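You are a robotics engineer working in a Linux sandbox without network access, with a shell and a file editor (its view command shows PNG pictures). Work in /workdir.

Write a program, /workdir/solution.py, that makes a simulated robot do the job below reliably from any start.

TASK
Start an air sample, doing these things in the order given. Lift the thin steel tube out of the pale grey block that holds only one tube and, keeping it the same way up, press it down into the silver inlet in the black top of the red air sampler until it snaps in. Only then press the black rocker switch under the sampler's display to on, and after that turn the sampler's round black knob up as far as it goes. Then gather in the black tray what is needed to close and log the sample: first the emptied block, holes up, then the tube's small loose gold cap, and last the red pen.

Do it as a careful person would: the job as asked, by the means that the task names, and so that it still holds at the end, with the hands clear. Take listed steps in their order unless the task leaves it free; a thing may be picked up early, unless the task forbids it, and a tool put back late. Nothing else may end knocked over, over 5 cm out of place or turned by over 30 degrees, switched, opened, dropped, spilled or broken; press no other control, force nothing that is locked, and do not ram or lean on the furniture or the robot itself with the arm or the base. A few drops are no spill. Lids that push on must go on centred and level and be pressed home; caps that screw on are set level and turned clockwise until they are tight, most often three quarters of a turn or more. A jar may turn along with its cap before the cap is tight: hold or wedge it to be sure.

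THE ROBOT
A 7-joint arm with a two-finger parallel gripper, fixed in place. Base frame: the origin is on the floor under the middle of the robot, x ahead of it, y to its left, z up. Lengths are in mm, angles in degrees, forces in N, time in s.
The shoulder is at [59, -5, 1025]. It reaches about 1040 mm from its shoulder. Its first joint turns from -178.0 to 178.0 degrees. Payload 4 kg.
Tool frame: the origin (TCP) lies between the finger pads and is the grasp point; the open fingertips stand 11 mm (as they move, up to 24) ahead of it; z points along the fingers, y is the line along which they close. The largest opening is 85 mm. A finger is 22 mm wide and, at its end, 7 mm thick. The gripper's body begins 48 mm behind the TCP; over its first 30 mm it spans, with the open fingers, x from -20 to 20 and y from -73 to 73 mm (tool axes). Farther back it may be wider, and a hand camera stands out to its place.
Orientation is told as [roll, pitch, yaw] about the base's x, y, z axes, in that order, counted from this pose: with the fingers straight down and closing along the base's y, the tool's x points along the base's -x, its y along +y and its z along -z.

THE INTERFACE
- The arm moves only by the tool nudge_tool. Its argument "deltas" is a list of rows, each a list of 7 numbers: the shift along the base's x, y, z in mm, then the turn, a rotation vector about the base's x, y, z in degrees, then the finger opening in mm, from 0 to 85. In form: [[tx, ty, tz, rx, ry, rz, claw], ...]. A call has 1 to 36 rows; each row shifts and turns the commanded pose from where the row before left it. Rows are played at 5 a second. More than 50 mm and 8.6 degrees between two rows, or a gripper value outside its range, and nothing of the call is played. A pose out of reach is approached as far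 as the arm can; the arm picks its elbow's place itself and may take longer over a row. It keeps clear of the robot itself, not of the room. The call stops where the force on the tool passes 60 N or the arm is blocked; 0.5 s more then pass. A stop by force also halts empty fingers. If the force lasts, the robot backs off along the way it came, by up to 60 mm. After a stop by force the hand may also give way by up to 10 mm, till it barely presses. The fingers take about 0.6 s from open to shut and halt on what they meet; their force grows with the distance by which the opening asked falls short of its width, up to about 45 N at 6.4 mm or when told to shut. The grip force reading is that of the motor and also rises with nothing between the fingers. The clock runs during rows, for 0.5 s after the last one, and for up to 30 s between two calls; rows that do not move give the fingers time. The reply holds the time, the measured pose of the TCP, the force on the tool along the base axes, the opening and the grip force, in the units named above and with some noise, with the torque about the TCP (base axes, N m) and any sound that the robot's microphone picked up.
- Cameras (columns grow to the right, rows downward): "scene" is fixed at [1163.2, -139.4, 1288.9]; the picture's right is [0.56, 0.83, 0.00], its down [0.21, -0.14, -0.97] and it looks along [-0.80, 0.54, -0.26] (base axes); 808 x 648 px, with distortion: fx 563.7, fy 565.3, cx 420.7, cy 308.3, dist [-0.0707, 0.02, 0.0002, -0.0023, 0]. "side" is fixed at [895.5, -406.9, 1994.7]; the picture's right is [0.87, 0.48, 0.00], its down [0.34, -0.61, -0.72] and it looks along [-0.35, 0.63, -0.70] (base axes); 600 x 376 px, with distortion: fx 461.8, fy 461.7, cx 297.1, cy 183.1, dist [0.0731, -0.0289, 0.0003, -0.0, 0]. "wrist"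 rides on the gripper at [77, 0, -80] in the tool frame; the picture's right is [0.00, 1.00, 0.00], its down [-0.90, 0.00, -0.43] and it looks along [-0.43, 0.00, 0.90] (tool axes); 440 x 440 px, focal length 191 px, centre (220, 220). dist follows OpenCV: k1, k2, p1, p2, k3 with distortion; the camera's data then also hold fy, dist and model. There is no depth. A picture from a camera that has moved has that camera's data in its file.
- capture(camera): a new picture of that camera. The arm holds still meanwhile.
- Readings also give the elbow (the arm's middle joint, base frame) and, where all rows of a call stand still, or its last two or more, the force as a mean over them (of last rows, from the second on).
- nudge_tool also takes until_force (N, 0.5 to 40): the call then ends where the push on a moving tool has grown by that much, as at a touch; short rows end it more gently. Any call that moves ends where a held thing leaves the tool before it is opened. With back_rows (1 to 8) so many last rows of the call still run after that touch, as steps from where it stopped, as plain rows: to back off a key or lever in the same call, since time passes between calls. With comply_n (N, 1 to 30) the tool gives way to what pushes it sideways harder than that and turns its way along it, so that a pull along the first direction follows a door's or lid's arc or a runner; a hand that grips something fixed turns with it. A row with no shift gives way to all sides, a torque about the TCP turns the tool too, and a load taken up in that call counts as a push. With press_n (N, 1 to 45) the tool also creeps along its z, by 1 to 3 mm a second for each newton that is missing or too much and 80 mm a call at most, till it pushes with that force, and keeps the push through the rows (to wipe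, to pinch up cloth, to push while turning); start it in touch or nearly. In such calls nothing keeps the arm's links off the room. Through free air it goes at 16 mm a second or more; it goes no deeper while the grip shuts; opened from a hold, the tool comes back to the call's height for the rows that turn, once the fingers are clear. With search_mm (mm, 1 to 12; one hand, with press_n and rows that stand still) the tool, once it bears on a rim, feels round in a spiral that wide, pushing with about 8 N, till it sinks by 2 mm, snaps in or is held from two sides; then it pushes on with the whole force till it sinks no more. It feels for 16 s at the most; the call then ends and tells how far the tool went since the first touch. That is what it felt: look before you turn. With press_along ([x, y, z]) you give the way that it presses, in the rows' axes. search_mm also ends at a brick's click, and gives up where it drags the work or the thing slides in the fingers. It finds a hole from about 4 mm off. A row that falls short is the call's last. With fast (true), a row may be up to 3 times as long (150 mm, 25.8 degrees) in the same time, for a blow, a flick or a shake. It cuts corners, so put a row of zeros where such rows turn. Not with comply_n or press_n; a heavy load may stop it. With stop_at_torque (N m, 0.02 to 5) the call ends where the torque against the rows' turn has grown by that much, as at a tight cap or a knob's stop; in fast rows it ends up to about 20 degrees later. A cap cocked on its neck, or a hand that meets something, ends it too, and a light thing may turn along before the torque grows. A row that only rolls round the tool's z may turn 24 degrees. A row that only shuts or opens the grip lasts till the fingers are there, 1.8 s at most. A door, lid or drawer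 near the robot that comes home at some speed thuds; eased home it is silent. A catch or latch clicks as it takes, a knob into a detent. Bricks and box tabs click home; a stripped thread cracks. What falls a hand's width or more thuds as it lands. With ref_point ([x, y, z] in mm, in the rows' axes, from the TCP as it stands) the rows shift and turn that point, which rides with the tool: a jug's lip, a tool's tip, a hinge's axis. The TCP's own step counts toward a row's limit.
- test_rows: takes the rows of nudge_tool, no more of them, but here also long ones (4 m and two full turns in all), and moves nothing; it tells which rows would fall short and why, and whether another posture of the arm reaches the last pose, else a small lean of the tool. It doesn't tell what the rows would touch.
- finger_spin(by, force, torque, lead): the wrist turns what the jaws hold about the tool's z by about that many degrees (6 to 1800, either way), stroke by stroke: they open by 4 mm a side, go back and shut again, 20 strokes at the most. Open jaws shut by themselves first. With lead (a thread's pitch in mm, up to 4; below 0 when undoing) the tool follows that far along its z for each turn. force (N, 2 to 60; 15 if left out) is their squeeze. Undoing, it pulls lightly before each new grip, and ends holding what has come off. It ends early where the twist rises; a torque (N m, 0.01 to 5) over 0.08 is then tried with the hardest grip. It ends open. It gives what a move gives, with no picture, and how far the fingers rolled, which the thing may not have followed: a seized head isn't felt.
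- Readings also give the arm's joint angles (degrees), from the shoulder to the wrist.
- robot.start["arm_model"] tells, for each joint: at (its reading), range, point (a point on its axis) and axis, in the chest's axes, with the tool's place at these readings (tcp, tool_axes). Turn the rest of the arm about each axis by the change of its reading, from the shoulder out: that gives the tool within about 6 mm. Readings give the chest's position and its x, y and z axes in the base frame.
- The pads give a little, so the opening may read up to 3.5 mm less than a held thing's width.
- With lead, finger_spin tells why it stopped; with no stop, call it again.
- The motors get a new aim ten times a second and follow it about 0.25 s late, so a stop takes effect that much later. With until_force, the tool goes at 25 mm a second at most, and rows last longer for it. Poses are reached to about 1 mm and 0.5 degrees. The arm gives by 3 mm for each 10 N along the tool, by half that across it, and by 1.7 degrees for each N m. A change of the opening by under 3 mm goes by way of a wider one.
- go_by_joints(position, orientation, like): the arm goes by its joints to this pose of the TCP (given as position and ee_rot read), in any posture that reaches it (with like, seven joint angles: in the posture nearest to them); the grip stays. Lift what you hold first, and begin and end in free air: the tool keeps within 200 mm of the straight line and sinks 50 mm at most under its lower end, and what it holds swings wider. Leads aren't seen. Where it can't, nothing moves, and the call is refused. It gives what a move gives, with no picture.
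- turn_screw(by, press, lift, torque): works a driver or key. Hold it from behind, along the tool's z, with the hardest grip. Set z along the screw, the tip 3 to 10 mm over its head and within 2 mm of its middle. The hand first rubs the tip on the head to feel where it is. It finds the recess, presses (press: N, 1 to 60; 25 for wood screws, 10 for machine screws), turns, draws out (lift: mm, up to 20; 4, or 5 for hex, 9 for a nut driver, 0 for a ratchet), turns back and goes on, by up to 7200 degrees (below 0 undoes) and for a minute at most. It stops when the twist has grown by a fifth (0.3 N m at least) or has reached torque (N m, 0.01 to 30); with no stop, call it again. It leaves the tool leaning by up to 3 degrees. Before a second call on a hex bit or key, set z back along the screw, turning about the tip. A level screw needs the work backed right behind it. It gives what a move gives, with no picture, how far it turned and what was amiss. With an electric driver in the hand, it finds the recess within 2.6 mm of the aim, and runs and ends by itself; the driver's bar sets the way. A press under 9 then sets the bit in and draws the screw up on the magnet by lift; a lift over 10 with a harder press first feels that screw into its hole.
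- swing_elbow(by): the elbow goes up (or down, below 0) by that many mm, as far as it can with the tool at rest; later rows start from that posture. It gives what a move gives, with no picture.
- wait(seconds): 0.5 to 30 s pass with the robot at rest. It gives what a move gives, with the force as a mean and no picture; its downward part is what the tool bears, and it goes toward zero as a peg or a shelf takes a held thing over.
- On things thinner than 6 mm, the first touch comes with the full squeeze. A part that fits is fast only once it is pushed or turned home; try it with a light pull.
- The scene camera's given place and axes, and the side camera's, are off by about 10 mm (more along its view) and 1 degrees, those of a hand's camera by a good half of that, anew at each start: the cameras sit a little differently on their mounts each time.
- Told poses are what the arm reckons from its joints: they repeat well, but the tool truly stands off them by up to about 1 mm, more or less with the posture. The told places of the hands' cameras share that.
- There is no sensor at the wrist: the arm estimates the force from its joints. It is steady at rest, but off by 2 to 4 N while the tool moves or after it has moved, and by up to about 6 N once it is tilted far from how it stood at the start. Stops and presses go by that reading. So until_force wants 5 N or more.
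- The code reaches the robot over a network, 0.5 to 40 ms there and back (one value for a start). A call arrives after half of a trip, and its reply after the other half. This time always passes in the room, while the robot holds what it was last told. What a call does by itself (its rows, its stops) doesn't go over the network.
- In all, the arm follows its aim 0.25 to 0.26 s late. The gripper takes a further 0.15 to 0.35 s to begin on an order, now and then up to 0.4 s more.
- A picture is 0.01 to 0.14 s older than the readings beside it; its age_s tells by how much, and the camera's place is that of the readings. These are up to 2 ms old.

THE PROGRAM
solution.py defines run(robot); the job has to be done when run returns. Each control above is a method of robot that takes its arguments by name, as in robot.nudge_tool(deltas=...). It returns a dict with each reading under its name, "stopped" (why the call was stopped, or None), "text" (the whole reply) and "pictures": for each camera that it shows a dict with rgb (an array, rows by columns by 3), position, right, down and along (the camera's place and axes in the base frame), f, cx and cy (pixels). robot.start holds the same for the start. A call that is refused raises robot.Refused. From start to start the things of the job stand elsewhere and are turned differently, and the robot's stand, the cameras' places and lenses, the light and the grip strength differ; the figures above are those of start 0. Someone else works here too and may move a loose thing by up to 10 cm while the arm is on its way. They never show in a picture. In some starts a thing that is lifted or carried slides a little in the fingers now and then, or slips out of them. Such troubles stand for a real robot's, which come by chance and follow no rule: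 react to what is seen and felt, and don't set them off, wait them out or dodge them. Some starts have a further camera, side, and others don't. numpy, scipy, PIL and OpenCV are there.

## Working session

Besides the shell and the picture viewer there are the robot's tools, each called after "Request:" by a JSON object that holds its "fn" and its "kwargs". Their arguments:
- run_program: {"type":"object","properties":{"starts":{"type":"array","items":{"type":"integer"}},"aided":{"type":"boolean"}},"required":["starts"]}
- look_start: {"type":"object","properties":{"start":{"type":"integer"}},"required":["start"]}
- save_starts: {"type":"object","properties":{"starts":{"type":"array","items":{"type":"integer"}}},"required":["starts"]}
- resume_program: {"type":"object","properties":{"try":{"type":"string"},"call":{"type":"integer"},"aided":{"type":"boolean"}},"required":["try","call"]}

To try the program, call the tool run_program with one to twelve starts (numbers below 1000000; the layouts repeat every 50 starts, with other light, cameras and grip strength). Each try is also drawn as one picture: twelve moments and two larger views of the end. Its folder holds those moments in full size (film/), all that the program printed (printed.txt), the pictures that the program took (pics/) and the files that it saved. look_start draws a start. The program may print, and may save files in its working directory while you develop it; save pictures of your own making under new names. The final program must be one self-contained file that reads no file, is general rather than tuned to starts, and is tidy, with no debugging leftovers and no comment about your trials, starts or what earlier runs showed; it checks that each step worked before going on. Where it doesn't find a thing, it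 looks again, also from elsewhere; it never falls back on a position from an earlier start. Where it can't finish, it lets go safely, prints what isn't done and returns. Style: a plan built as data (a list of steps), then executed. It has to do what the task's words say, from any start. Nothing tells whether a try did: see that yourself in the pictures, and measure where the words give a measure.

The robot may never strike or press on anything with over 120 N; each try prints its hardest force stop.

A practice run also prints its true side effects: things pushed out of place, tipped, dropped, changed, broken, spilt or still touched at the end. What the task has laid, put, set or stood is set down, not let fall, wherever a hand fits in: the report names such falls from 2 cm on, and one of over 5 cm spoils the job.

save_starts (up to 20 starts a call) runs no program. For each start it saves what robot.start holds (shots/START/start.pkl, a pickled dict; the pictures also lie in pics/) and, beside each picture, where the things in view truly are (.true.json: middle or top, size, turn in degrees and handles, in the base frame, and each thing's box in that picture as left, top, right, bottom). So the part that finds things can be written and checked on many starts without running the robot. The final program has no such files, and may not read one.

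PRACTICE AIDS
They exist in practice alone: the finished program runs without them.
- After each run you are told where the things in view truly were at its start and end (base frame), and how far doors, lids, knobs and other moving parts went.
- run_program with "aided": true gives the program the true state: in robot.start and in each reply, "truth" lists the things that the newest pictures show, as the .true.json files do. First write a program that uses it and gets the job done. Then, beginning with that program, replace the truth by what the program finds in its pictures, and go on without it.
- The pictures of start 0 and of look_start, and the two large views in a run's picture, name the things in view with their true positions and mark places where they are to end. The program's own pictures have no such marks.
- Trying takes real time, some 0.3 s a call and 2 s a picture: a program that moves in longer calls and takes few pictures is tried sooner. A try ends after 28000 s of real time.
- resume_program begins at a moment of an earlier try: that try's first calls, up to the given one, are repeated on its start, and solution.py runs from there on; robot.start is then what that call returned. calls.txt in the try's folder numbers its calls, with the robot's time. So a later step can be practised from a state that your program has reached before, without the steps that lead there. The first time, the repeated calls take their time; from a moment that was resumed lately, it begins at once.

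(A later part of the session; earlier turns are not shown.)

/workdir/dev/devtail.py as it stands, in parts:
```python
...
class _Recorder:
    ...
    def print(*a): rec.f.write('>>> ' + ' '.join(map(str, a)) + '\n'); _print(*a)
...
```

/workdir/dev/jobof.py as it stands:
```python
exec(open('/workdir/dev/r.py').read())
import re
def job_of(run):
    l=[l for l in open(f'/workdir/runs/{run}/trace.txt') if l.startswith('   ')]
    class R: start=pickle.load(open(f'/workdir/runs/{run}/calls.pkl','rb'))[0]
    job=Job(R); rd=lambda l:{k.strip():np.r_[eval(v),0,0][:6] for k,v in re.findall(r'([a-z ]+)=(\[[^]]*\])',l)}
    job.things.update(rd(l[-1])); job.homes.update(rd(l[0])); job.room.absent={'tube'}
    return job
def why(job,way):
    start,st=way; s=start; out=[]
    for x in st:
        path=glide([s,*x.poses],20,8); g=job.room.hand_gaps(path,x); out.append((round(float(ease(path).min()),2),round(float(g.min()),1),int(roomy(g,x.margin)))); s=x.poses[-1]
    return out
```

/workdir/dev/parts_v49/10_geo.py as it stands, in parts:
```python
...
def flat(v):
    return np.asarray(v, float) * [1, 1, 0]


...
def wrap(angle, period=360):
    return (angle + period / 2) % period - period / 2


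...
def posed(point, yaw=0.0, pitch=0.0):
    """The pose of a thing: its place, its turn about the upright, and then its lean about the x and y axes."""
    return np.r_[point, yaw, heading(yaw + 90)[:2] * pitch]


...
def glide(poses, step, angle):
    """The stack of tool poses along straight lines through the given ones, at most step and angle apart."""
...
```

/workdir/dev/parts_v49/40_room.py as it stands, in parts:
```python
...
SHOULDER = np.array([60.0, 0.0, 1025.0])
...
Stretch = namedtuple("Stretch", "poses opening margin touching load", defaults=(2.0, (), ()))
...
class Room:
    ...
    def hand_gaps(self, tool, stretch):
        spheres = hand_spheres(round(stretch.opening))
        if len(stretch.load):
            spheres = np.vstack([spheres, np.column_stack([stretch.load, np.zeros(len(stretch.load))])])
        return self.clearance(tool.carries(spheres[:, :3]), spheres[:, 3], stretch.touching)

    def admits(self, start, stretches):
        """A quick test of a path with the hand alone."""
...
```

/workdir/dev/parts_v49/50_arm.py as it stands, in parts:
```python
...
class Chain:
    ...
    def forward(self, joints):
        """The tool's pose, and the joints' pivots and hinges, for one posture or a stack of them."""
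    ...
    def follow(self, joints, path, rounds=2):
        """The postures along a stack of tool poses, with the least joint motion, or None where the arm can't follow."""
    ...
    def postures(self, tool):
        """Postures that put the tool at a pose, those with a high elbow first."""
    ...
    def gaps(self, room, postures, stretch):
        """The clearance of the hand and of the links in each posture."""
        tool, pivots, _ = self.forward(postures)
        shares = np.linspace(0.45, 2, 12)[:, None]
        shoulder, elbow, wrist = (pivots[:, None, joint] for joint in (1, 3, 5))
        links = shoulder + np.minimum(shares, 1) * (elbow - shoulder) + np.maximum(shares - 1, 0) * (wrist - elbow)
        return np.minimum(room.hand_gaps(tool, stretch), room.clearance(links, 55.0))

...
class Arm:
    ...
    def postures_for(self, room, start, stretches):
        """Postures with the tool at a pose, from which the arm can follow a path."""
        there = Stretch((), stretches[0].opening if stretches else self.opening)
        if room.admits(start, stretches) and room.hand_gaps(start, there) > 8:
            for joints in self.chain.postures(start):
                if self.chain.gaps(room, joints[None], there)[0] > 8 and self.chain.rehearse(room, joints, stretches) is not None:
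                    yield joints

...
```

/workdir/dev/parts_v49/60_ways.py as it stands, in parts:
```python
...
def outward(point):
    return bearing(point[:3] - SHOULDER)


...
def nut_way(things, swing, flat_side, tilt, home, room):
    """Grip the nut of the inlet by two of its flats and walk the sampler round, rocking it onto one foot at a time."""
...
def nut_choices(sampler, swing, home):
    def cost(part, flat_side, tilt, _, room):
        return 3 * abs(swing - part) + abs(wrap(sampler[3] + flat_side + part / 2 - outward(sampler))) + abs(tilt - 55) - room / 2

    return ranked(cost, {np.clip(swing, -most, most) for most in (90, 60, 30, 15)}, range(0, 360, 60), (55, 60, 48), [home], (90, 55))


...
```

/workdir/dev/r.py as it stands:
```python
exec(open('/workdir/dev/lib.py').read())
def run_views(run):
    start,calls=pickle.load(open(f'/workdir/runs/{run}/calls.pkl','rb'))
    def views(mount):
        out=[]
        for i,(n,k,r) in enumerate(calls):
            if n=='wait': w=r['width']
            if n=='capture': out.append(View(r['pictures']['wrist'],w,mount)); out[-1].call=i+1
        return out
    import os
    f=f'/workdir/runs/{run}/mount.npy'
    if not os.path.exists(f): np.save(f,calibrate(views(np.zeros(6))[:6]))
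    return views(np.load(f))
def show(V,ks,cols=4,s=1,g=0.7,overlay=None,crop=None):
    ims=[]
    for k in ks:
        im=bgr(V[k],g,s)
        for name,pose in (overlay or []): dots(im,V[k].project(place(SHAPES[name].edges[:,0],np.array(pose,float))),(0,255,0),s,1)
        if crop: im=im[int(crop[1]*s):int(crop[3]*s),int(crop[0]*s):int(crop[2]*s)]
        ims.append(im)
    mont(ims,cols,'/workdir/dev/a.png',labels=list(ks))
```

Request:
{"fn": "run_program", "kwargs": {"starts": [40,41,42,43,44,45,46,47,48,49]}}

```text
start 40: the program ran to its end; ended at 302 s after 163 calls; force stops 0; side effects: none; picture: runs/050_start40/film.png
truly, at the start (base frame, mm): air sampler middle [434.0, 660.0, 1025.0], turned 13.0 degrees; sampler switch middle [405.0, 560.0, 1026.0], turned to -11.0 degrees (shut -11.0, open 11.0); flow knob middle [494.0, 577.0, 1026.0], turned to -0.0 degrees (shut 0.0, open 180.0); tube block middle [164.0, 621.0, 867.0], turned 133.0 degrees; black tray top [574.0, 136.0, 854.0], turned 127.0 degrees; tube cap middle [226.0, 481.0, 858.0], turned -45.0 degrees; pen middle [342.0, 369.0, 857.0], turned -132.0 degrees; black tray middle [574.0, 136.0, 877.0], turned 127.0 degrees
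truly, at the end (base frame, mm): air sampler middle [434.0, 660.0, 1025.0], turned 13.0 degrees; sampler switch middle [406.0, 560.0, 1027.0], turned to 11.0 degrees (shut -11.0, open 11.0); flow knob middle [494.0, 577.0, 1026.0], turned to 179.9 degrees (shut 0.0, open 180.0); tube block middle [549.0, 117.0, 871.0], turned 128.0 degrees; black tray top [574.0, 136.0, 854.0], turned 127.0 degrees; tube cap middle [517.0, 207.0, 862.0], turned -34.0 degrees; pen middle [605.0, 162.0, 861.0], turned 128.0 degrees
truly, parts that move: sampler switch turns from -11 (shut) to 11 (open) degrees: -11 at the start, -11 to 11 on the way, 11 at the end; flow knob turns from 0 (shut) to 180 (open) degrees: -0 at the start, -0 to 180 on the way, 179.9 at the end; lab balance tare button slides from 0 (shut) to 2 (open) mm: -0 at the start, -0 to -0 on the way, -0 at the end; lab balance side door slides from 0 (shut) to 108 (open) mm: 0 at the start, 0 to 0 on the way, 0 at the end
The job is done.

start 41: the program ran to its end; ended at 302 s after 164 calls; force stops 0; side effects: none; picture: runs/050_start41/film.png
truly, at the start (base frame, mm): air sampler middle [456.0, 657.0, 1025.0], turned 36.0 degrees; sampler switch middle [469.0, 554.0, 1026.0], turned to -11.0 degrees (shut -11.0, open 11.0); flow knob middle [544.0, 604.0, 1026.0], turned to -0.0 degrees (shut 0.0, open 180.0); tube block middle [203.0, 640.0, 867.0], turned 9.0 degrees; black tray top [474.0, 247.0, 854.0], turned -45.0 degrees; tube cap middle [226.0, 481.0, 858.0], turned -45.0 degrees; pen middle [218.0, 343.0, 857.0], turned 113.0 degrees; black tray middle [474.0, 247.0, 877.0], turned -45.0 degrees
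truly, at the end (base frame, mm): air sampler middle [458.0, 658.0, 1025.0], turned 37.0 degrees; sampler switch middle [472.0, 554.0, 1027.0], turned to 11.0 degrees (shut -11.0, open 11.0); flow knob middle [546.0, 606.0, 1026.0], turned to 179.8 degrees (shut 0.0, open 180.0); tube block middle [450.0, 225.0, 871.0], turned -45.0 degrees; black tray top [474.0, 247.0, 854.0], turned -45.0 degrees; tube cap middle [409.0, 310.0, 862.0], turned -16.0 degrees; pen middle [502.0, 276.0, 861.0], turned 135.0 degrees
truly, parts that move: sampler switch turns from -11 (shut) to 11 (open) degrees: -11 at the start, -11 to 11 on the way, 11 at the end; flow knob turns from 0 (shut) to 180 (open) degrees: -0 at the start, -0 to 179.8 on the way, 179.8 at the end; lab balance tare button slides from 0 (shut) to 2 (open) mm: -0 at the start, -0 to -0 on the way, -0 at the end; lab balance side door slides from 0 (shut) to 108 (open) mm: 0 at the start, 0 to 0 on the way, 0 at the end
The job is done.

start 42: the program ran to its end; ended at 322 s after 177 calls; force stops 0; side effects: none; picture: runs/050_start42/film.png
truly, at the start (base frame, mm): air sampler middle [795.0, 189.0, 1025.0], turned -57.0 degrees; sampler switch middle [691.0, 182.0, 1026.0], turned to -11.0 degrees (shut -11.0, open 11.0); flow knob middle [737.0, 105.0, 1026.0], turned to -0.0 degrees (shut 0.0, open 180.0); tube block middle [496.0, 450.0, 867.0], turned 87.0 degrees; black tray top [480.0, -182.0, 854.0], turned -170.0 degrees; tube cap middle [500.0, 230.0, 858.0], turned -90.0 degrees; pen middle [457.0, 119.0, 857.0], turned -17.0 degrees; black tray middle [480.0, -182.0, 877.0], turned -170.0 degrees; petri dish middle [690.0, -90.0, 859.0], turned -90.0 degrees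; safety drawer middle [543.0, -245.0, 719.0], slid to 0.0 (shut 0.0, open 360.0)
truly, at the end (base frame, mm): air sampler middle [795.0, 189.0, 1025.0], turned -57.0 degrees; sampler switch middle [691.0, 182.0, 1027.0], turned to 11.0 degrees (shut -11.0, open 11.0); flow knob middle [737.0, 105.0, 1026.0], turned to 179.9 degrees (shut 0.0, open 180.0); tube block middle [536.0, -171.0, 871.0], turned 100.0 degrees; black tray top [480.0, -182.0, 854.0], turned -170.0 degrees; tube cap middle [391.0, -196.0, 862.0], turned -80.0 degrees; pen middle [462.0, -184.0, 861.0], turned -80.0 degrees; sorbent tube middle [782.0, 181.0, 1246.0], turned 90.0 degrees
truly, parts that move: sampler switch turns from -11 (shut) to 11 (open) degrees: -11 at the start, -11 to 11 on the way, 11 at the end; flow knob turns from 0 (shut) to 180 (open) degrees: -0 at the start, -0 to 179.9 on the way, 179.9 at the end; safety drawer slides from 0 (shut) to 360 (open) mm: 0 at the start, 0 to 0 on the way, 0 at the end; lab balance tare button slides from 0 (shut) to 2 (open) mm: -0 at the start, -0 to -0 on the way, -0 at the end; record drawer slides from 0 (shut) to 360 (open) mm: 0 at the start, 0 to 0 on the way, 0 at the end; sample drawer slides from 0 (shut) to 360 (open) mm: 0 at the start, 0 to 0 on the way, 0 at the end; lab balance side door slides from 0 (shut) to 108 (open) mm: 0 at the start, 0 to 0 on the way, 0 at the end
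put the block in the tray: stopped in row 10: the held thing left the tool; the commanded pose is now the measured one
The job is done.

start 43: the program ran to its end; ended at 294 s after 159 calls; force stops 0; side effects: none; picture: runs/050_start43/film.png
truly, at the start (base frame, mm): air sampler middle [520.0, 645.0, 1025.0], turned -43.0 degrees; sampler switch middle [421.0, 613.0, 1026.0], turned to -11.0 degrees (shut -11.0, open 11.0); flow knob middle [484.0, 549.0, 1026.0], turned to -0.0 degrees (shut 0.0, open 180.0); tube block middle [129.0, 667.0, 867.0], turned 107.0 degrees; black tray top [650.0, 101.0, 854.0], turned -136.0 degrees; tube cap middle [297.0, 481.0, 858.0], turned -45.0 degrees; pen middle [344.0, 368.0, 857.0], turned -69.0 degrees; black tray middle [650.0, 101.0, 877.0], turned -136.0 degrees
truly, at the end (base frame, mm): air sampler middle [520.0, 644.0, 1025.0], turned -43.0 degrees; sampler switch middle [421.0, 612.0, 1027.0], turned to 11.0 degrees (shut -11.0, open 11.0); flow knob middle [484.0, 548.0, 1026.0], turned to 180.0 degrees (shut 0.0, open 180.0); tube block middle [691.0, 141.0, 871.0], turned 134.0 degrees; black tray top [650.0, 101.0, 854.0], turned -136.0 degrees; tube cap middle [585.0, 39.0, 862.0], turned -59.0 degrees; pen middle [641.0, 89.0, 861.0], turned -46.0 degrees
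truly, parts that move: sampler switch turns from -11 (shut) to 11 (open) degrees: -11 at the start, -11 to 11 on the way, 11 at the end; flow knob turns from 0 (shut) to 180 (open) degrees: -0 at the start, -0 to 180 on the way, 180 at the end; record drawer slides from 0 (shut) to 360 (open) mm: 0 at the start, 0 to 0 on the way, 0 at the end; sample drawer slides from 0 (shut) to 360 (open) mm: 0 at the start, 0 to 0 on the way, 0 at the end; safety drawer slides from 0 (shut) to 360 (open) mm: 0 at the start, 0 to 0 on the way, 0 at the end; lab balance tare button slides from 0 (shut) to 2 (open) mm: -0 at the start, -0 to -0 on the way, -0 at the end; lab balance side door slides from 0 (shut) to 108 (open) mm: 0 at the start, 0 to 0 on the way, 0 at the end; cloth drawer slides from 0 (shut) to 360 (open) mm: 0 at the start, 0 to 0 on the way, 0 at the end
The job is done.

start 44: the program ran to its end; ended at 328 s after 174 calls; force stops 0; side effects: none; picture: runs/050_start44/film.png
truly, at the start (base frame, mm): air sampler middle [396.0, 726.0, 1025.0], turned -20.0 degrees; sampler switch middle [318.0, 658.0, 1026.0], turned to -11.0 degrees (shut -11.0, open 11.0); flow knob middle [401.0, 624.0, 1026.0], turned to -0.0 degrees (shut 0.0, open 180.0); tube block middle [62.0, 795.0, 867.0], turned 164.0 degrees; black tray top [598.0, 214.0, 854.0], turned 31.0 degrees; tube cap middle [226.0, 552.0, 858.0], turned -45.0 degrees; pen middle [303.0, 465.0, 857.0], turned 149.0 degrees; black tray middle [598.0, 214.0, 877.0], turned 31.0 degrees
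truly, at the end (base frame, mm): air sampler middle [396.0, 726.0, 1025.0], turned -20.0 degrees; sampler switch middle [318.0, 658.0, 1027.0], turned to 11.0 degrees (shut -11.0, open 11.0); flow knob middle [401.0, 624.0, 1026.0], turned to 180.0 degrees (shut 0.0, open 180.0); tube block middle [643.0, 241.0, 871.0], turned 121.0 degrees; black tray top [598.0, 214.0, 854.0], turned 31.0 degrees; tube cap middle [519.0, 167.0, 862.0], turned -52.0 degrees; pen middle [585.0, 205.0, 861.0], turned 120.0 degrees
truly, parts that move: sampler switch turns from -11 (shut) to 11 (open) degrees: -11 at the start, -11 to 11 on the way, 11 at the end; flow knob turns from 0 (shut) to 180 (open) degrees: -0 at the start, -0 to 180 on the way, 180 at the end; lab balance tare button slides from 0 (shut) to 2 (open) mm: -0 at the start, -0 to -0 on the way, -0 at the end; lab balance side door slides from 0 (shut) to 108 (open) mm: 0 at the start, 0 to 0 on the way, 0 at the end
The job is done.

start 45: the program ran to its end; ended at 514 s after 277 calls; force stops 0; side effects: none; picture: runs/050_start45/film.png
truly, at the start (base frame, mm): air sampler middle [343.0, 711.0, 1025.0], turned 86.0 degrees; sampler switch middle [430.0, 654.0, 1026.0], turned to -11.0 degrees (shut -11.0, open 11.0); flow knob middle [439.0, 744.0, 1026.0], turned to -0.0 degrees (shut 0.0, open 180.0); tube block middle [1.0, 781.0, 867.0], turned 78.0 degrees; black tray top [503.0, 147.0, 854.0], turned 148.0 degrees; tube cap middle [191.0, 516.0, 858.0], turned -45.0 degrees; pen middle [304.0, 438.0, 857.0], turned -125.0 degrees; black tray middle [503.0, 147.0, 877.0], turned 148.0 degrees
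truly, at the end (base frame, mm): air sampler middle [337.0, 719.0, 1025.0], turned 85.0 degrees; sampler switch middle [424.0, 661.0, 1027.0], turned to 11.0 degrees (shut -11.0, open 11.0); flow knob middle [435.0, 750.0, 1026.0], turned to 180.0 degrees (shut 0.0, open 180.0); tube block middle [485.0, 120.0, 871.0], turned -32.0 degrees; black tray top [503.0, 147.0, 854.0], turned 148.0 degrees; tube cap middle [425.0, 197.0, 862.0], turned -113.0 degrees; pen middle [524.0, 182.0, 861.0], turned 148.0 degrees
truly, parts that move: sampler switch turns from -11 (shut) to 11 (open) degrees: -11 at the start, -11 to 11 on the way, 11 at the end; flow knob turns from 0 (shut) to 180 (open) degrees: -0 at the start, -0 to 180 on the way, 180 at the end; record drawer slides from 0 (shut) to 360 (open) mm: 0 at the start, 0 to 0 on the way, 0 at the end; sample drawer slides from 0 (shut) to 360 (open) mm: 0 at the start, 0 to 0 on the way, 0 at the end; lab balance tare button slides from 0 (shut) to 2 (open) mm: -0 at the start, -0 to -0 on the way, -0 at the end; safety drawer slides from 0 (shut) to 360 (open) mm: 0 at the start, 0 to 0 on the way, 0 at the end; lab balance side door slides from 0 (shut) to 108 (open) mm: 0 at the start, 0 to 0 on the way, 0 at the end
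The job is done.

start 46: the program ran to its end; ended at 335 s after 183 calls; force stops 0; side effects: none; picture: runs/050_start46/film.png
truly, at the start (base frame, mm): air sampler middle [626.0, 123.0, 1025.0], turned -21.0 degrees; sampler switch middle [548.0, 55.0, 1026.0], turned to -11.0 degrees (shut -11.0, open 11.0); flow knob middle [631.0, 21.0, 1026.0], turned to -0.0 degrees (shut 0.0, open 180.0); tube block middle [541.0, 407.0, 867.0], turned -179.0 degrees; black tray top [426.0, -178.0, 854.0], turned -175.0 degrees; tube cap middle [450.0, 180.0, 858.0], turned -90.0 degrees; pen middle [353.0, 153.0, 857.0], turned -87.0 degrees; black tray middle [426.0, -178.0, 877.0], turned -175.0 degrees; petri dish middle [640.0, -140.0, 859.0], turned -90.0 degrees; ink pad middle [820.0, -80.0, 860.0], turned -90.0 degrees; lab balance tare button middle [761.0, -380.0, 913.0], slid to -0.0 (shut 0.0, open 2.0)
truly, at the end (base frame, mm): air sampler middle [627.0, 123.0, 1025.0], turned -20.0 degrees; sampler switch middle [548.0, 55.0, 1027.0], turned to 11.0 degrees (shut -11.0, open 11.0); flow knob middle [632.0, 21.0, 1026.0], turned to 180.0 degrees (shut 0.0, open 180.0); tube block middle [368.0, -183.0, 871.0], turned -85.0 degrees; black tray top [426.0, -178.0, 854.0], turned -176.0 degrees; tube cap middle [472.0, -173.0, 862.0], turned -116.0 degrees; pen middle [438.0, -177.0, 861.0], turned -86.0 degrees; sorbent tube middle [621.0, 109.0, 1246.0], turned 152.0 degrees; black tray middle [426.0, -178.0, 877.0], turned -176.0 degrees
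truly, parts that move: sampler switch turns from -11 (shut) to 11 (open) degrees: -11 at the start, -11 to 11 on the way, 11 at the end; flow knob turns from 0 (shut) to 180 (open) degrees: -0 at the start, -0 to 180 on the way, 180 at the end; lab balance tare button slides from 0 (shut) to 2 (open) mm: -0 at the start, -0 to -0 on the way, -0 at the end; record drawer slides from 0 (shut) to 360 (open) mm: 0 at the start, 0 to 0 on the way, 0 at the end; sample drawer slides from 0 (shut) to 360 (open) mm: 0 at the start, 0 to 0 on the way, 0 at the end; safety drawer slides from 0 (shut) to 360 (open) mm: 0 at the start, 0 to 0 on the way, 0 at the end; lab balance side door slides from 0 (shut) to 108 (open) mm: 0 at the start, 0 to 0 on the way, 0 at the end
put the cap in the tray: the way is no longer open
The job is done.

start 47: the program ran to its end; ended at 284 s after 156 calls; force stops 0; side effects: none; picture: runs/050_start47/film.png
truly, at the start (base frame, mm): air sampler middle [406.0, 518.0, 1025.0], turned -59.0 degrees; sampler switch middle [302.0, 514.0, 1026.0], turned to -11.0 degrees (shut -11.0, open 11.0); flow knob middle [347.0, 435.0, 1026.0], turned to -0.0 degrees (shut 0.0, open 180.0); tube block middle [126.0, 611.0, 867.0], turned 3.0 degrees; black tray top [413.0, 144.0, 854.0], turned 135.0 degrees; tube cap middle [226.0, 410.0, 858.0], turned -45.0 degrees; pen middle [253.0, 341.0, 857.0], turned 62.0 degrees; black tray middle [413.0, 144.0, 877.0], turned 135.0 degrees
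truly, at the end (base frame, mm): air sampler middle [406.0, 518.0, 1025.0], turned -58.0 degrees; sampler switch middle [302.0, 513.0, 1027.0], turned to 11.0 degrees (shut -11.0, open 11.0); flow knob middle [347.0, 435.0, 1026.0], turned to 180.0 degrees (shut 0.0, open 180.0); tube block middle [389.0, 122.0, 871.0], turned -45.0 degrees; black tray top [413.0, 144.0, 854.0], turned 135.0 degrees; tube cap middle [348.0, 208.0, 862.0], turned -20.0 degrees; pen middle [440.0, 170.0, 861.0], turned -45.0 degrees
truly, parts that move: sampler switch turns from -11 (shut) to 11 (open) degrees: -11 at the start, -11 to 11 on the way, 11 at the end; flow knob turns from 0 (shut) to 180 (open) degrees: -0 at the start, -0 to 180 on the way, 180 at the end; record drawer slides from 0 (shut) to 360 (open) mm: 0 at the start, 0 to 0 on the way, 0 at the end; sample drawer slides from 0 (shut) to 360 (open) mm: 0 at the start, 0 to 0 on the way, 0 at the end; safety drawer slides from 0 (shut) to 360 (open) mm: 0 at the start, 0 to 0 on the way, 0 at the end; lab balance tare button slides from 0 (shut) to 2 (open) mm: -0 at the start, -0 to -0 on the way, -0 at the end
The job is done.

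start 48: the program ran to its end; ended at 1150 s after 553 calls; force stops 0; side effects: air sampler was pushed out of place; picture: runs/050_start48/film.png
truly, at the start (base frame, mm): air sampler middle [510.0, 651.0, 1025.0], turned 149.0 degrees; sampler switch middle [601.0, 703.0, 1026.0], turned to -11.0 degrees (shut -11.0, open 11.0); flow knob middle [525.0, 752.0, 1026.0], turned to -0.0 degrees (shut 0.0, open 180.0); tube block middle [272.0, 625.0, 867.0], turned -110.0 degrees; black tray top [530.0, 268.0, 854.0], turned -41.0 degrees; tube cap middle [297.0, 481.0, 858.0], turned -45.0 degrees; pen middle [327.0, 368.0, 857.0], turned -128.0 degrees; black tray middle [530.0, 268.0, 877.0], turned -41.0 degrees
truly, at the end (base frame, mm): air sampler middle [537.0, 654.0, 1025.0], turned -140.0 degrees; sampler switch middle [517.0, 756.0, 1027.0], turned to 11.0 degrees (shut -11.0, open 11.0); flow knob middle [446.0, 700.0, 1026.0], turned to 180.0 degrees (shut 0.0, open 180.0); tube block middle [272.0, 625.0, 867.0], turned -110.0 degrees; black tray top [530.0, 268.0, 854.0], turned -41.0 degrees; tube cap middle [297.0, 481.0, 858.0], turned -45.0 degrees; pen middle [327.0, 368.0, 857.0], turned -128.0 degrees; sorbent tube middle [527.0, 665.0, 1246.0], turned -140.0 degrees
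truly, parts that move: sampler switch turns from -11 (shut) to 11 (open) degrees: -11 at the start, -11 to 11 on the way, 11 at the end; flow knob turns from 0 (shut) to 180 (open) degrees: -0 at the start, -0 to 180 on the way, 180 at the end; lab balance tare button slides from 0 (shut) to 2 (open) mm: -0 at the start, -0 to -0 on the way, -0 at the end
turn the sampler back as it stood: no way to the sampler is open to the arm
turn the sampler back as it stood: no way to the sampler is open to the arm
turn the sampler back as it stood: no way to the sampler is open to the arm
turn the sampler back as it stood: no way to the sampler is open to the arm
turn the sampler back as it stood: no way to the sampler is open to the arm
turn the sampler back as it stood: no way to the sampler is open to the arm
turn the sampler back as it stood: no way to the sampler is open to the arm
turn the sampler back as it stood: no way to the sampler is open to the arm
turn the sampler back as it stood: no way to the sampler is open to the arm
turn the sampler back as it stood: no way to the sampler is open to the arm
turn the sampler back as it stood: no way to the sampler is open to the arm
turn the sampler back as it stood: no way to the sampler is open to the arm
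Not done: turn the sampler back as it stood; make sure that the tube is still seated; put the block in the tray; put the cap in the tray; put the pen in the tray; make sure that the tube has stayed seated; take the hand clear

start 49: the program ran to its end; ended at 486 s after 254 calls; force stops 0; side effects: none; picture: runs/050_start49/film.png
truly, at the start (base frame, mm): air sampler middle [461.0, 576.0, 1025.0], turned 82.0 degrees; sampler switch middle [545.0, 514.0, 1026.0], turned to -11.0 degrees (shut -11.0, open 11.0); flow knob middle [560.0, 603.0, 1026.0], turned to -0.0 degrees (shut 0.0, open 180.0); tube block middle [55.0, 684.0, 867.0], turned -113.0 degrees; black tray top [549.0, 57.0, 854.0], turned -122.0 degrees; tube cap middle [226.0, 410.0, 858.0], turned -45.0 degrees; pen middle [375.0, 258.0, 857.0], turned 5.0 degrees; black tray middle [549.0, 57.0, 877.0], turned -122.0 degrees
truly, at the end (base frame, mm): air sampler middle [467.0, 574.0, 1025.0], turned 82.0 degrees; sampler switch middle [550.0, 511.0, 1027.0], turned to 11.0 degrees (shut -11.0, open 11.0); flow knob middle [566.0, 600.0, 1026.0], turned to 180.0 degrees (shut 0.0, open 180.0); tube block middle [579.0, 107.0, 871.0], turned 147.0 degrees; black tray top [549.0, 57.0, 854.0], turned -122.0 degrees; tube cap middle [499.0, -18.0, 862.0], turned -81.0 degrees; pen middle [541.0, 44.0, 861.0], turned -34.0 degrees
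truly, parts that move: sampler switch turns from -11 (shut) to 11 (open) degrees: -11 at the start, -11 to 11 on the way, 11 at the end; flow knob turns from 0 (shut) to 180 (open) degrees: -0 at the start, -0 to 180 on the way, 180 at the end; lab balance tare button slides from 0 (shut) to 2 (open) mm: -0 at the start, -0 to -0 on the way, -0 at the end; lab balance side door slides from 0 (shut) to 108 (open) mm: 0 at the start, 0 to 0 on the way, 0 at the end
The job is done.
```

```bash
cd /workdir; ls runs/050_start48 runs/050_start48/pics | head -30; wc -l runs/050_start48/calls.txt; sed -n 1,230p runs/050_start48/calls.txt | grep -v -E "go_by|test_rows" | cut -c1-150
```

```text
runs/050_start48:
calls.txt
film
film.png
pics
printed.txt
solution.py

runs/050_start48/pics:
000_scene.json
000_scene.png
000_side.json
000_side.png
000_wrist.json
000_wrist.png
009_wrist.json
009_wrist.png
013_wrist.json
013_wrist.png
023_wrist.json
023_wrist.png
031_wrist.json
031_wrist.png
036_wrist.json
036_wrist.png
040_wrist.json
040_wrist.png
047_wrist.json
047_wrist.png
064_wrist.json
549 runs/050_start48/calls.txt
1 1.3 s nudge_tool
6 11.8 s wait
7 11.8 s capture
9 13.8 s nudge_tool
10 14.8 s wait
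11 14.8 s capture
18 27.0 s wait
19 27.0 s capture
24 35.2 s wait
25 35.2 s capture
27 37.4 s nudge_tool
28 38.4 s wait
29 38.4 s capture
31 40.5 s nudge_tool
32 41.6 s wait
33 41.6 s capture
34 53.6 s nudge_tool
36 58.8 s nudge_tool
37 59.8 s wait
38 59.9 s capture
50 84.8 s wait
51 84.8 s capture
60 102.6 s nudge_tool
61 107.3 s nudge_tool
62 110.2 s nudge_tool
63 111.1 s nudge_tool
64 112.6 s nudge_tool
65 120.4 s nudge_tool
66 128.1 s nudge_tool
67 134.4 s nudge_tool
68 136.2 s nudge_tool
69 139.4 s nudge_tool
71 141.5 s nudge_tool
72 142.5 s wait
73 142.5 s capture
85 169.2 s wait
86 169.2 s capture
93 182.6 s nudge_tool
94 187.3 s nudge_tool
95 190.5 s nudge_tool
96 191.2 s nudge_tool
97 192.7 s nudge_tool
98 200.4 s nudge_tool
99 202.8 s nudge_tool
100 204.1 s nudge_tool
101 207.2 s nudge_tool
107 218.5 s wait
108 218.5 s capture
123 251.3 s wait
124 251.3 s capture
131 264.6 s wait
132 264.6 s capture
137 276.1 s wait
138 276.1 s capture
144 289.1 s nudge_tool
145 290.1 s wait
146 290.1 s capture
147 295.0 s nudge_tool
148 296.5 s nudge_tool
149 298.0 s nudge_tool
150 303.0 s nudge_tool
151 303.9 s nudge_tool
152 309.2 s nudge_tool
153 310.6 s nudge_tool
154 312.7 s nudge_tool
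155 313.7 s wait
156 313.7 s capture
163 327.9 s nudge_tool
164 328.9 s wait
165 328.9 s capture
166 333.2 s nudge_tool
167 335.9 s nudge_tool
168 338.4 s nudge_tool
170 342.2 s nudge_tool
171 343.7 s nudge_tool
172 344.7 s wait
173 344.8 s capture
174 349.7 s nudge_tool
175 350.7 s wait
176 350.8 s capture
177 352.3 s nudge_tool
178 356.3 s nudge_tool
179 358.4 s nudge_tool
180 361.6 s nudge_tool
181 362.6 s wait
182 362.6 s capture
183 364.0 s nudge_tool
184 367.2 s nudge_tool
185 368.5 s nudge_tool
186 371.7 s nudge_tool
187 372.8 s wait
188 372.8 s capture
189 374.1 s nudge_tool
190 378.7 s nudge_tool
191 380.8 s nudge_tool
192 383.9 s nudge_tool
193 384.9 s wait
194 384.9 s capture
195 387.3 s nudge_tool
203 403.0 s wait
204 403.0 s capture
216 430.2 s wait
217 430.2 s capture
219 433.7 s nudge_tool
220 435.0 s nudge_tool
221 439.8 s nudge_tool
222 442.7 s nudge_tool
223 443.6 s nudge_tool
224 445.1 s nudge_tool
225 451.4 s nudge_tool
226 453.1 s nudge_tool
227 456.3 s nudge_tool
```

View /workdir/runs/050_start48/film.png

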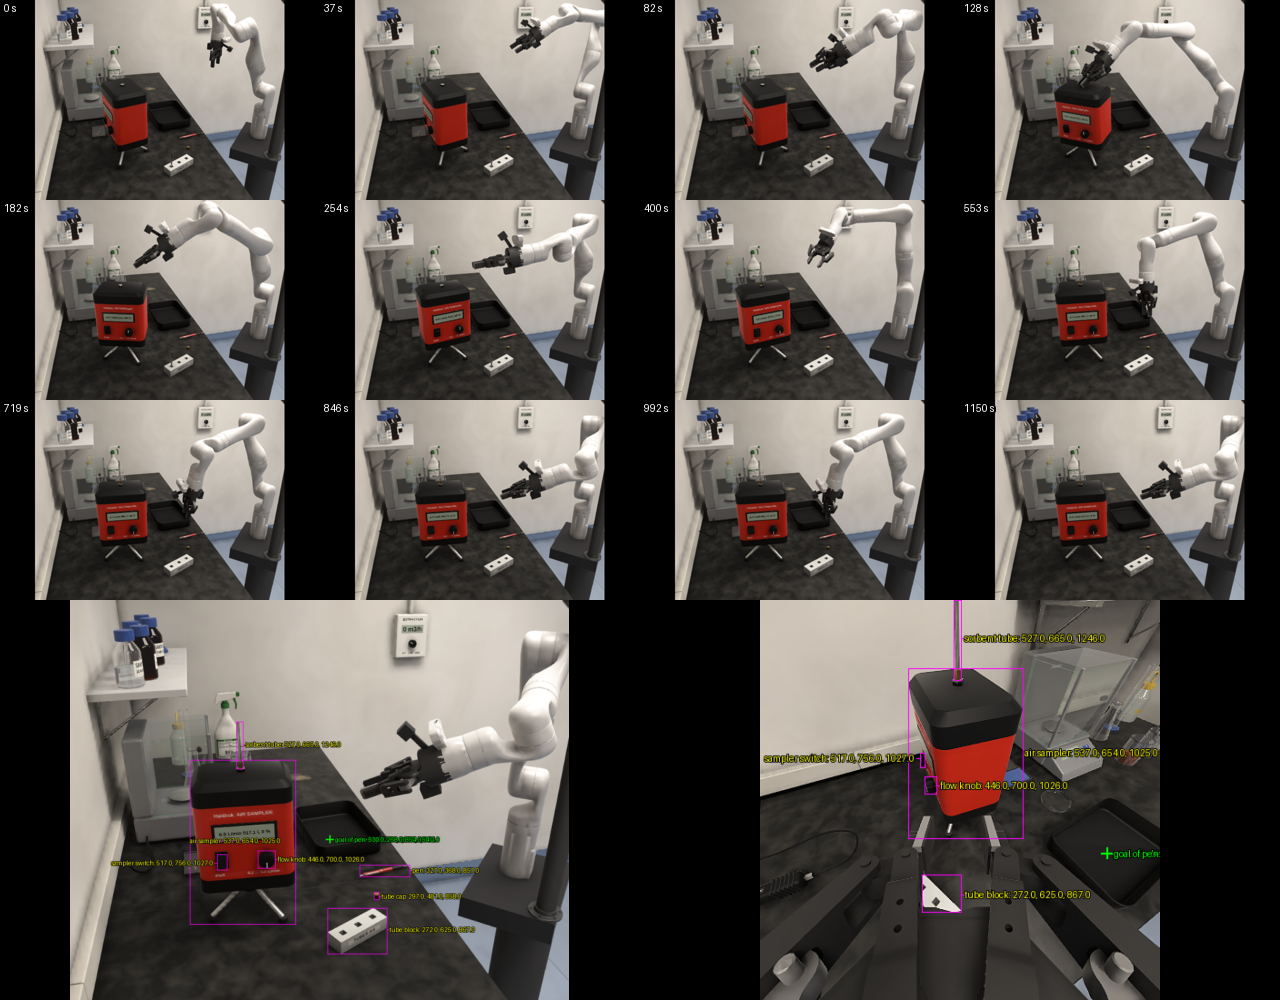

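```bash
cd /workdir; cat > dev/t95.py <<'E'
exec(open('/workdir/dev/jobof.py').read())
job=job_of('049_start281')
job.things.update(sampler=posed([527,665,852],220),tray=posed([530,268,852],-41),block=posed([272,625,852],-110),cap=posed([297,481,852]),pen=posed([340,385,852],-128))
job.homes['sampler']=posed([517.7,663.9,852],149)
s=job.things['sampler']; print(outward(s),np.linalg.norm(flat(s[:3]-SHOULDER)))
for ch in nut_choices(s,-71,job.homes['sampler']):
    way=nut_way(job.things,*ch); w=why(job,way)
    if w[0][0]>-0.3: print(ch[:3],ch[4],round(wrap(s[3]+ch[1]-outward(s))),w,len(list(job.arm.postures_for(job.room,*way))))
E
python dev/t95.py | head -80
```

```text
54.92133436968923 812.5970711244288
(np.int64(-71), 240, 60) 90 45 [(-0.22, 72.3, 1), (-0.31, 63.4, 1), (0.7, 154.2, 1)] 0
(np.int64(-71), 240, 60) 55 45 [(-0.21, 72.3, 1), (-0.31, 63.4, 1), (0.7, 153.0, 1)] 0
(np.int64(-71), 180, 55) 90 -15 [(0.62, 163.1, 1), (-2.46, -49.6, 0), (-3.01, -56.5, 0)] 0
(np.int64(-60), 240, 60) 90 45 [(-0.22, 72.3, 1), (-0.31, 63.4, 1), (0.89, 154.2, 1)] 0
(np.int64(-71), 180, 60) 90 -15 [(0.94, 161.6, 1), (-2.39, -56.4, 0), (-2.91, -55.4, 0)] 0
(np.int64(-71), 180, 48) 90 -15 [(0.12, 171.0, 1), (-2.56, -30.5, 0), (-3.13, -51.7, 0)] 0
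(np.int64(-71), 180, 55) 55 -15 [(0.62, 160.9, 1), (-2.46, -49.6, 0), (-2.79, -54.2, 0)] 0
(np.int64(-60), 240, 60) 55 45 [(-0.21, 72.3, 1), (-0.31, 63.4, 1), (0.89, 154.8, 1)] 0
(np.int64(-71), 180, 60) 55 -15 [(0.94, 162.1, 1), (-2.39, -56.4, 0), (-2.7, -56.1, 0)] 0
(np.int64(-71), 180, 48) 55 -15 [(0.09, 171.7, 1), (-2.56, -30.5, 0), (-2.9, -38.8, 0)] 0
(np.int64(-60), 180, 55) 90 -15 [(0.62, 163.1, 1), (-1.96, 5.5, 1), (-2.4, -9.1, 0)] 0
(np.int64(-60), 180, 60) 90 -15 [(0.94, 161.6, 1), (-1.85, 2.5, 1), (-2.26, -10.7, 0)] 0
(np.int64(-60), 180, 48) 90 -15 [(0.12, 171.0, 1), (-2.12, 13.0, 1), (-2.6, -5.3, 0)] 0
(np.int64(-60), 180, 55) 55 -15 [(0.62, 160.9, 1), (-1.96, 5.5, 1), (-2.23, -7.3, 0)] 0
(np.int64(-60), 180, 60) 55 -15 [(0.94, 162.1, 1), (-1.85, 2.5, 1), (-2.1, -10.5, 0)] 0
(np.int64(-60), 180, 48) 55 -15 [(0.09, 171.7, 1), (-2.12, 13.0, 1), (-2.42, 4.4, 1)] 0
(np.int64(-30), 180, 55) 90 -15 [(0.62, 163.1, 1), (-0.56, 117.3, 1), (-0.56, 118.3, 1)] 0
(np.int64(-30), 180, 60) 90 -15 [(0.94, 161.6, 1), (-0.33, 117.7, 1), (-0.27, 106.8, 1)] 0
(np.int64(-30), 240, 60) 90 45 [(-0.22, 72.3, 1), (-0.31, 63.4, 1), (0.93, 166.1, 1)] 0
(np.int64(-30), 180, 48) 90 -15 [(0.12, 171.0, 1), (-0.9, 115.0, 1), (-0.99, 120.3, 1)] 0
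(np.int64(-30), 180, 55) 55 -15 [(0.62, 160.9, 1), (-0.56, 117.3, 1), (-0.53, 119.3, 1)] 0
(np.int64(-30), 180, 60) 55 -15 [(0.94, 162.1, 1), (-0.33, 117.7, 1), (-0.26, 119.2, 1)] 0
(np.int64(-30), 240, 60) 55 45 [(-0.21, 72.3, 1), (-0.31, 63.4, 1), (0.93, 166.7, 1)] 0
(np.int64(-30), 180, 48) 55 -15 [(0.09, 171.7, 1), (-0.9, 115.0, 1), (-0.92, 119.3, 1)] 0
(np.int64(-15), 180, 55) 90 -15 [(0.62, 163.1, 1), (0.23, 137.9, 1), (0.31, 151.8, 1)] 0
(np.int64(-15), 180, 60) 90 -15 [(0.94, 161.6, 1), (0.54, 148.5, 1), (0.61, 152.1, 1)] 0
(np.int64(-15), 180, 48) 90 -15 [(0.12, 171.0, 1), (-0.22, 138.7, 1), (-0.22, 148.9, 1)] 0
(np.int64(-15), 180, 55) 55 -15 [(0.62, 160.9, 1), (0.23, 137.9, 1), (0.28, 151.4, 1)] 0
(np.int64(-15), 240, 60) 90 45 [(-0.22, 72.3, 1), (-0.31, 63.4, 1), (0.64, 106.4, 1)] 0
(np.int64(-15), 180, 60) 55 -15 [(0.94, 162.1, 1), (0.54, 148.5, 1), (0.61, 151.2, 1)] 0
(np.int64(-15), 180, 48) 55 -15 [(0.09, 171.7, 1), (-0.22, 138.7, 1), (-0.21, 148.9, 1)] 0
(np.int64(-15), 240, 60) 55 45 [(-0.21, 72.3, 1), (-0.31, 63.4, 1), (0.64, 106.4, 1)] 0
```

```bash
cd /workdir; cat > dev/t95.py <<'E'
exec(open('/workdir/dev/jobof.py').read())
job=job_of('049_start281')
job.things.update(sampler=posed([527,665,852],220),tray=posed([530,268,852],-41),block=posed([272,625,852],-110),cap=posed([297,481,852]),pen=posed([340,385,852],-128))
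job.homes['sampler']=posed([517.7,663.9,852],149)
s=job.things['sampler']; ch=job.arm.chain; room=job.room
print(ch.limits)
for c in [(-15,180,55),(-15,180,60),(-20,180,60),(-30,180,68),(-71,240,68),(-71,240,65),(-60,240,68),(-30,240,68)]:
    way=nut_way(job.things,*c,job.homes['sampler'],90)
    print(c,why(job,way),room.admits(*way),room.hand_gaps(way.start,Stretch((),36)), len(list(job.arm.postures_for(job.room,*way))))
    for j in ch.postures(way.start):
        out=[]; jj=j
        for st in way.stretches:
            p=ch.follow(jj,glide([ch.forward(jj)[0],*st.poses],14,4))
            if p is None: out.append(None); break
            out.append(round(ch.gaps(room,p,st).min())); jj=p[-1]
        print('    ',j.round(0),round(ch.gaps(room,j[None],Stretch((),36))[0]),out,jj.round(0))
E
python dev/t95.py | head -80
```

```text
[[-172.  172.]
 [-123.  123.]
 [-172.  172.]
 [   5.  142.]
 [-172.  172.]
 [-114.  114.]
 [-172.  172.]]
(-15, 180, 55) [(0.62, 163.1, 1), (0.23, 137.9, 1), (0.31, 151.8, 1)] True 184.70254930430912 0
     [ 65.  27.  -0.  50.  25.  54. -31.] 67 [60, None] [ 62.  36.   0.  49.  25.  45. -31.]
     [  65.   27.   -0.   50. -155.  -54.  149.] 67 [60, None] [  62.   36.    1.   49. -155.  -45.  149.]
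     [ 50.  29. -32.  49.  48.  60. -40.] 65 [59, None] [ 50.  39. -29.  48.  51.  51. -42.]
     [  50.   29.  -32.   49. -132.  -60.  140.] 65 [59, None] [  50.   39.  -29.   48. -129.  -51.  138.]
     [ 80.  28.  32.  51.   1.  52. -19.] 60 [59, None] [ 74.  37.  30.  50.  -3.  43. -17.]
     [ 42.  35. -58.  49.  69.  68. -45.] 61 [57, None] [ 43.  44. -55.  47.  74.  60. -48.]
     [  42.   35.  -58.   49. -111.  -68.  134.] 61 [57, None] [  43.   44.  -55.   48. -106.  -60.  132.]
     [ 91.  32.  60.  52. -23.  54.  -7.] 37 [37, None] [ 83.  41.  54.  50. -29.  46.  -5.]
(-15, 180, 60) [(0.94, 161.6, 1), (0.54, 148.5, 1), (0.61, 152.1, 1)] True 185.04441922557822 0
     [ 66.  23.  -0.  62.  34.  43. -39.] 67 [62, None] [ 63.  33.   1.  58.  33.  35. -40.]
     [  66.   23.   -0.   62. -146.  -43.  141.] 67 [62, None] [  63.   33.    1.   58. -146.  -35.  140.]
     [ 46.  26. -36.  61.  58.  52. -51.] 67 [60, None] [ 47.  37. -33.  57.  63.  45. -53.]
     [  46.   26.  -36.   61. -122.  -52.  129.] 67 [60, None] [  48.   37.  -33.   57. -117.  -45.  127.]
     [ 87.  24.  37.  63.   5.  40. -23.] 40 [40, None] [ 78.  35.  32.  59.  -1.  32. -20.]
     [ 36.  34. -64.  60.  78.  62. -56.] 62 [57, None] [ 39.  44. -59.  57.  84.  56. -58.]
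     [  36.   34.  -64.   60. -102.  -62.  124.] 62 [57, None] [ 39.  44. -59.  57. -96. -56. 122.]
     [100.  31.  66.  63. -24.  42.  -5.] 14 [14, None] [ 88.  40.  57.  59. -31.  35.  -2.]
(-20, 180, 60) [(0.94, 161.6, 1), (0.41, 144.3, 1), (0.35, 144.8, 1)] True 185.04441922557822 2
     [ 66.  23.  -0.  62.  34.  43. -39.] 67 [62, None] [ 63.  33.   1.  58.  33.  35. -40.]
     [  66.   23.   -0.   62. -146.  -43.  141.] 67 [62, None] [  63.   33.    1.   58. -146.  -35.  140.]
     [ 46.  26. -36.  61.  58.  52. -51.] 67 [60, None] [ 47.  37. -33.  57.  63.  45. -53.]
     [  46.   26.  -36.   61. -122.  -52.  129.] 67 [60, None] [  48.   37.  -33.   57. -117.  -45.  127.]
     [ 87.  24.  37.  63.   5.  40. -23.] 40 [40, 40, 31] [ 93.  40.  51.  39.   8.  63. -44.]
     [ 36.  34. -64.  60.  78.  62. -56.] 62 [57, None] [ 39.  44. -59.  57.  84.  56. -58.]
     [  36.   34.  -64.   60. -102.  -62.  124.] 62 [57, None] [ 39.  44. -59.  57. -96. -56. 122.]
     [100.  31.  66.  63. -24.  42.  -5.] 14 [14, 23, 17] [ 98.  47.  79.  40. -20.  65. -34.]
(-30, 180, 68) [(1.0, 162.7, 1), (0.02, 120.7, 1), (0.17, 106.4, 1)] True 184.53863982930142 0
     [ 67.  19.  -0.  77.  56.  31. -63.] 51 [51, None] [ 65.  31.   3.  70.  58.  24. -65.]
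     [  68.   19.    0.   77. -124.  -31.  117.] 51 [51, None] [  65.   31.    3.   70. -122.  -24.  114.]
     [ 41.  24. -42.  75.  78.  44. -72.] 69 [61, None] [ 44.  36. -38.  69.  86.  40. -75.]
     [  41.   24.  -42.   76. -102.  -44.  108.] 69 [61, None] [ 44.  36. -38.  69. -94. -40. 105.]
     [ 96.  22.  43.  78.  20.  22. -38.] 26 [26, None] [ 82.  33.  35.  70.  14.  16. -35.]
     [  96.   22.   43.   78. -160.  -22.  142.] 26 [26, None] [  82.   33.   35.   70. -166.  -16.  145.]
     [ 30.  34. -70.  75.  94.  58. -73.] 62 [57, None] [ 34.  44. -64.  68. 102.  54. -74.]
     [ 30.  34. -70.  75. -86. -58. 106.] 62 [57, None] [ 34.  44. -64.  68. -78. -54. 106.]
     [109.  30.  72.  78. -27.  24.  -1.] -18 [-18, None] [ 93.  39.  58.  71. -35.  19.   3.]
(-71, 240, 68) [(0.22, 44.7, 1), (0.04, 42.1, 1), (1.0, 153.0, 1)] True 73.8053510118462 0
     [ 28.  45.  -0.  32. -64.  79.  71.] 57 [45, None] [ 35.  50.   0.  34. -64.  69.  74.]
     [  28.   45.   -0.   32.  116.  -79. -109.] 57 [45, None] [  35.   50.    0.   34.  116.  -69. -106.]
     [ 22.  47. -24.  31. -44.  74.  67.] 57 [45, None] [ 29.  52. -23.  33. -43.  64.  70.]
     [  22.   47.  -24.   31.  136.  -74. -113.] 57 [45, None] [  29.   52.  -23.   33.  137.  -64. -110.]
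     [ 35.  46.  24.  33. -83.  85.  73.] 57 [45, None] [ 42.  51.  24.  34. -83.  76.  76.]
     [  35.   46.   24.   33.   97.  -85. -107.] 57 [45, None] [  42.   51.   24.   34.   97.  -76. -104.]
     [ 17.  50. -47.  31. -23.  70.  62.] 56 [45, None] [ 25.  55. -45.  33. -22.  61.  64.]
     [  17.   50.  -47.   31.  157.  -70. -118.] 56 [45, None] [  25.   55.  -45.   33.  158.  -61. -116.]
     [  40.   48.   47.   33. -102.   91.   73.] 56 [45, None] [  47.   53.   47.   35. -102.   83.   76.]
     [  40.   48.   47.   33.   78.  -91. -108.] 56 [45, None] [  47.   53.   47.   35.   78.  -83. -104.]
(-71, 240, 65) [(0.07, 47.0, 1), (-0.09, 47.0, 1), (0.98, 152.9, 1)] False 79.78617588565385 0
     [ 29.  48.  -0.  23. -60.  82.  65.] 56 [47, None] [ 36.  52.   0.  28. -59.  72.  69.]
     [  29.   48.   -0.   23.  120.  -82. -116.] 56 [47, None] [  36.   52.    0.   28.  121.  -72. -111.]
     [ 25.  49. -23.  23. -40.  79.  62.] 56 [47, None] [ 31.  53. -22.  27. -39.  68.  65.]
     [  25.   49.  -23.   23.  140.  -79. -118.] 56 [47, None] [  31.   53.  -22.   27.  141.  -68. -115.]
     [ 34.  48.  23.  24. -80.  86.  66.] 56 [47, None] [ 41.  52.  23.  28. -79.  77.  71.]
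     [  34.   48.   23.   24.  100.  -86. -114.] 56 [47, None] [  41.   52.   23.   28.  101.  -77. -109.]
     [ 21.  51. -45.  22. -19.  76.  58.] 56 [47, None] [ 27.  56. -43.  27. -18.  65.  60.]
     [  21.   51.  -45.   22.  161.  -76. -122.] 56 [47, None] [  27.   56.  -43.   27.  162.  -65. -120.]
     [ 38.  49.  45.  24. -99.  91.  66.] 56 [47, None] [ 46.  54.  46.  29. -98.  83.  71.]
     [  38.   49.   45.   24.   81.  -91. -114.] 56 [47, None] [  46.   54.   46.   29.   82.  -83. -109.]
(-60, 240, 68) [(0.22, 44.7, 1), (0.04, 42.1, 1), (1.0, 155.3, 1)] True 73.8053510118462 0
     [ 28.  45.  -0.  32. -64.  79.  71.] 57 [45, None] [ 35.  50.   0.  34. -64.  69.  74.]
     [  28.   45.   -0.   32.  116.  -79. -109.] 57 [45, None] [  35.   50.    0.   34.  116.  -69. -106.]
     [ 22.  47. -24.  31. -44.  74.  67.] 57 [45, None] [ 29.  52. -23.  33. -43.  64.  70.]
     [  22.   47.  -24.   31.  136.  -74. -113.] 57 [45, None] [  29.   52.  -23.   33.  137.  -64. -110.]
     [ 35.  46.  24.  33. -83.  85.  73.] 57 [45, None] [ 42.  51.  24.  34. -83.  76.  76.]
     [  35.   46.   24.   33.   97.  -85. -107.] 57 [45, None] [  42.   51.   24.   34.   97.  -76. -104.]
     [ 17.  50. -47.  31. -23.  70.  62.] 56 [45, None] [ 25.  55. -45.  33. -22.  61.  64.]
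     [  17.   50.  -47.   31.  157.  -70. -118.] 56 [45, None] [  25.   55.  -45.   33.  158.  -61. -116.]
     [  40.   48.   47.   33. -102.   91.   73.] 56 [45, None] [  47.   53.   47.   35. -102.   83.   76.]
     [  40.   48.   47.   33.   78.  -91. -108.] 56 [45, None] [  47.   53.   47.   35.   78.  -83. -104.]
(-30, 240, 68) [(0.22, 44.7, 1), (0.04, 42.1, 1), (1.0, 167.2, 1)] True 73.8053510118462 0
     [ 28.  45.  -0.  32. -64.  79.  71.] 57 [45, None] [ 35.  50.   0.  34. -64.  69.  74.]
     [  28.   45.   -0.   32.  116.  -79. -109.] 57 [45, None] [  35.   50.    0.   34.  116.  -69. -106.]
```

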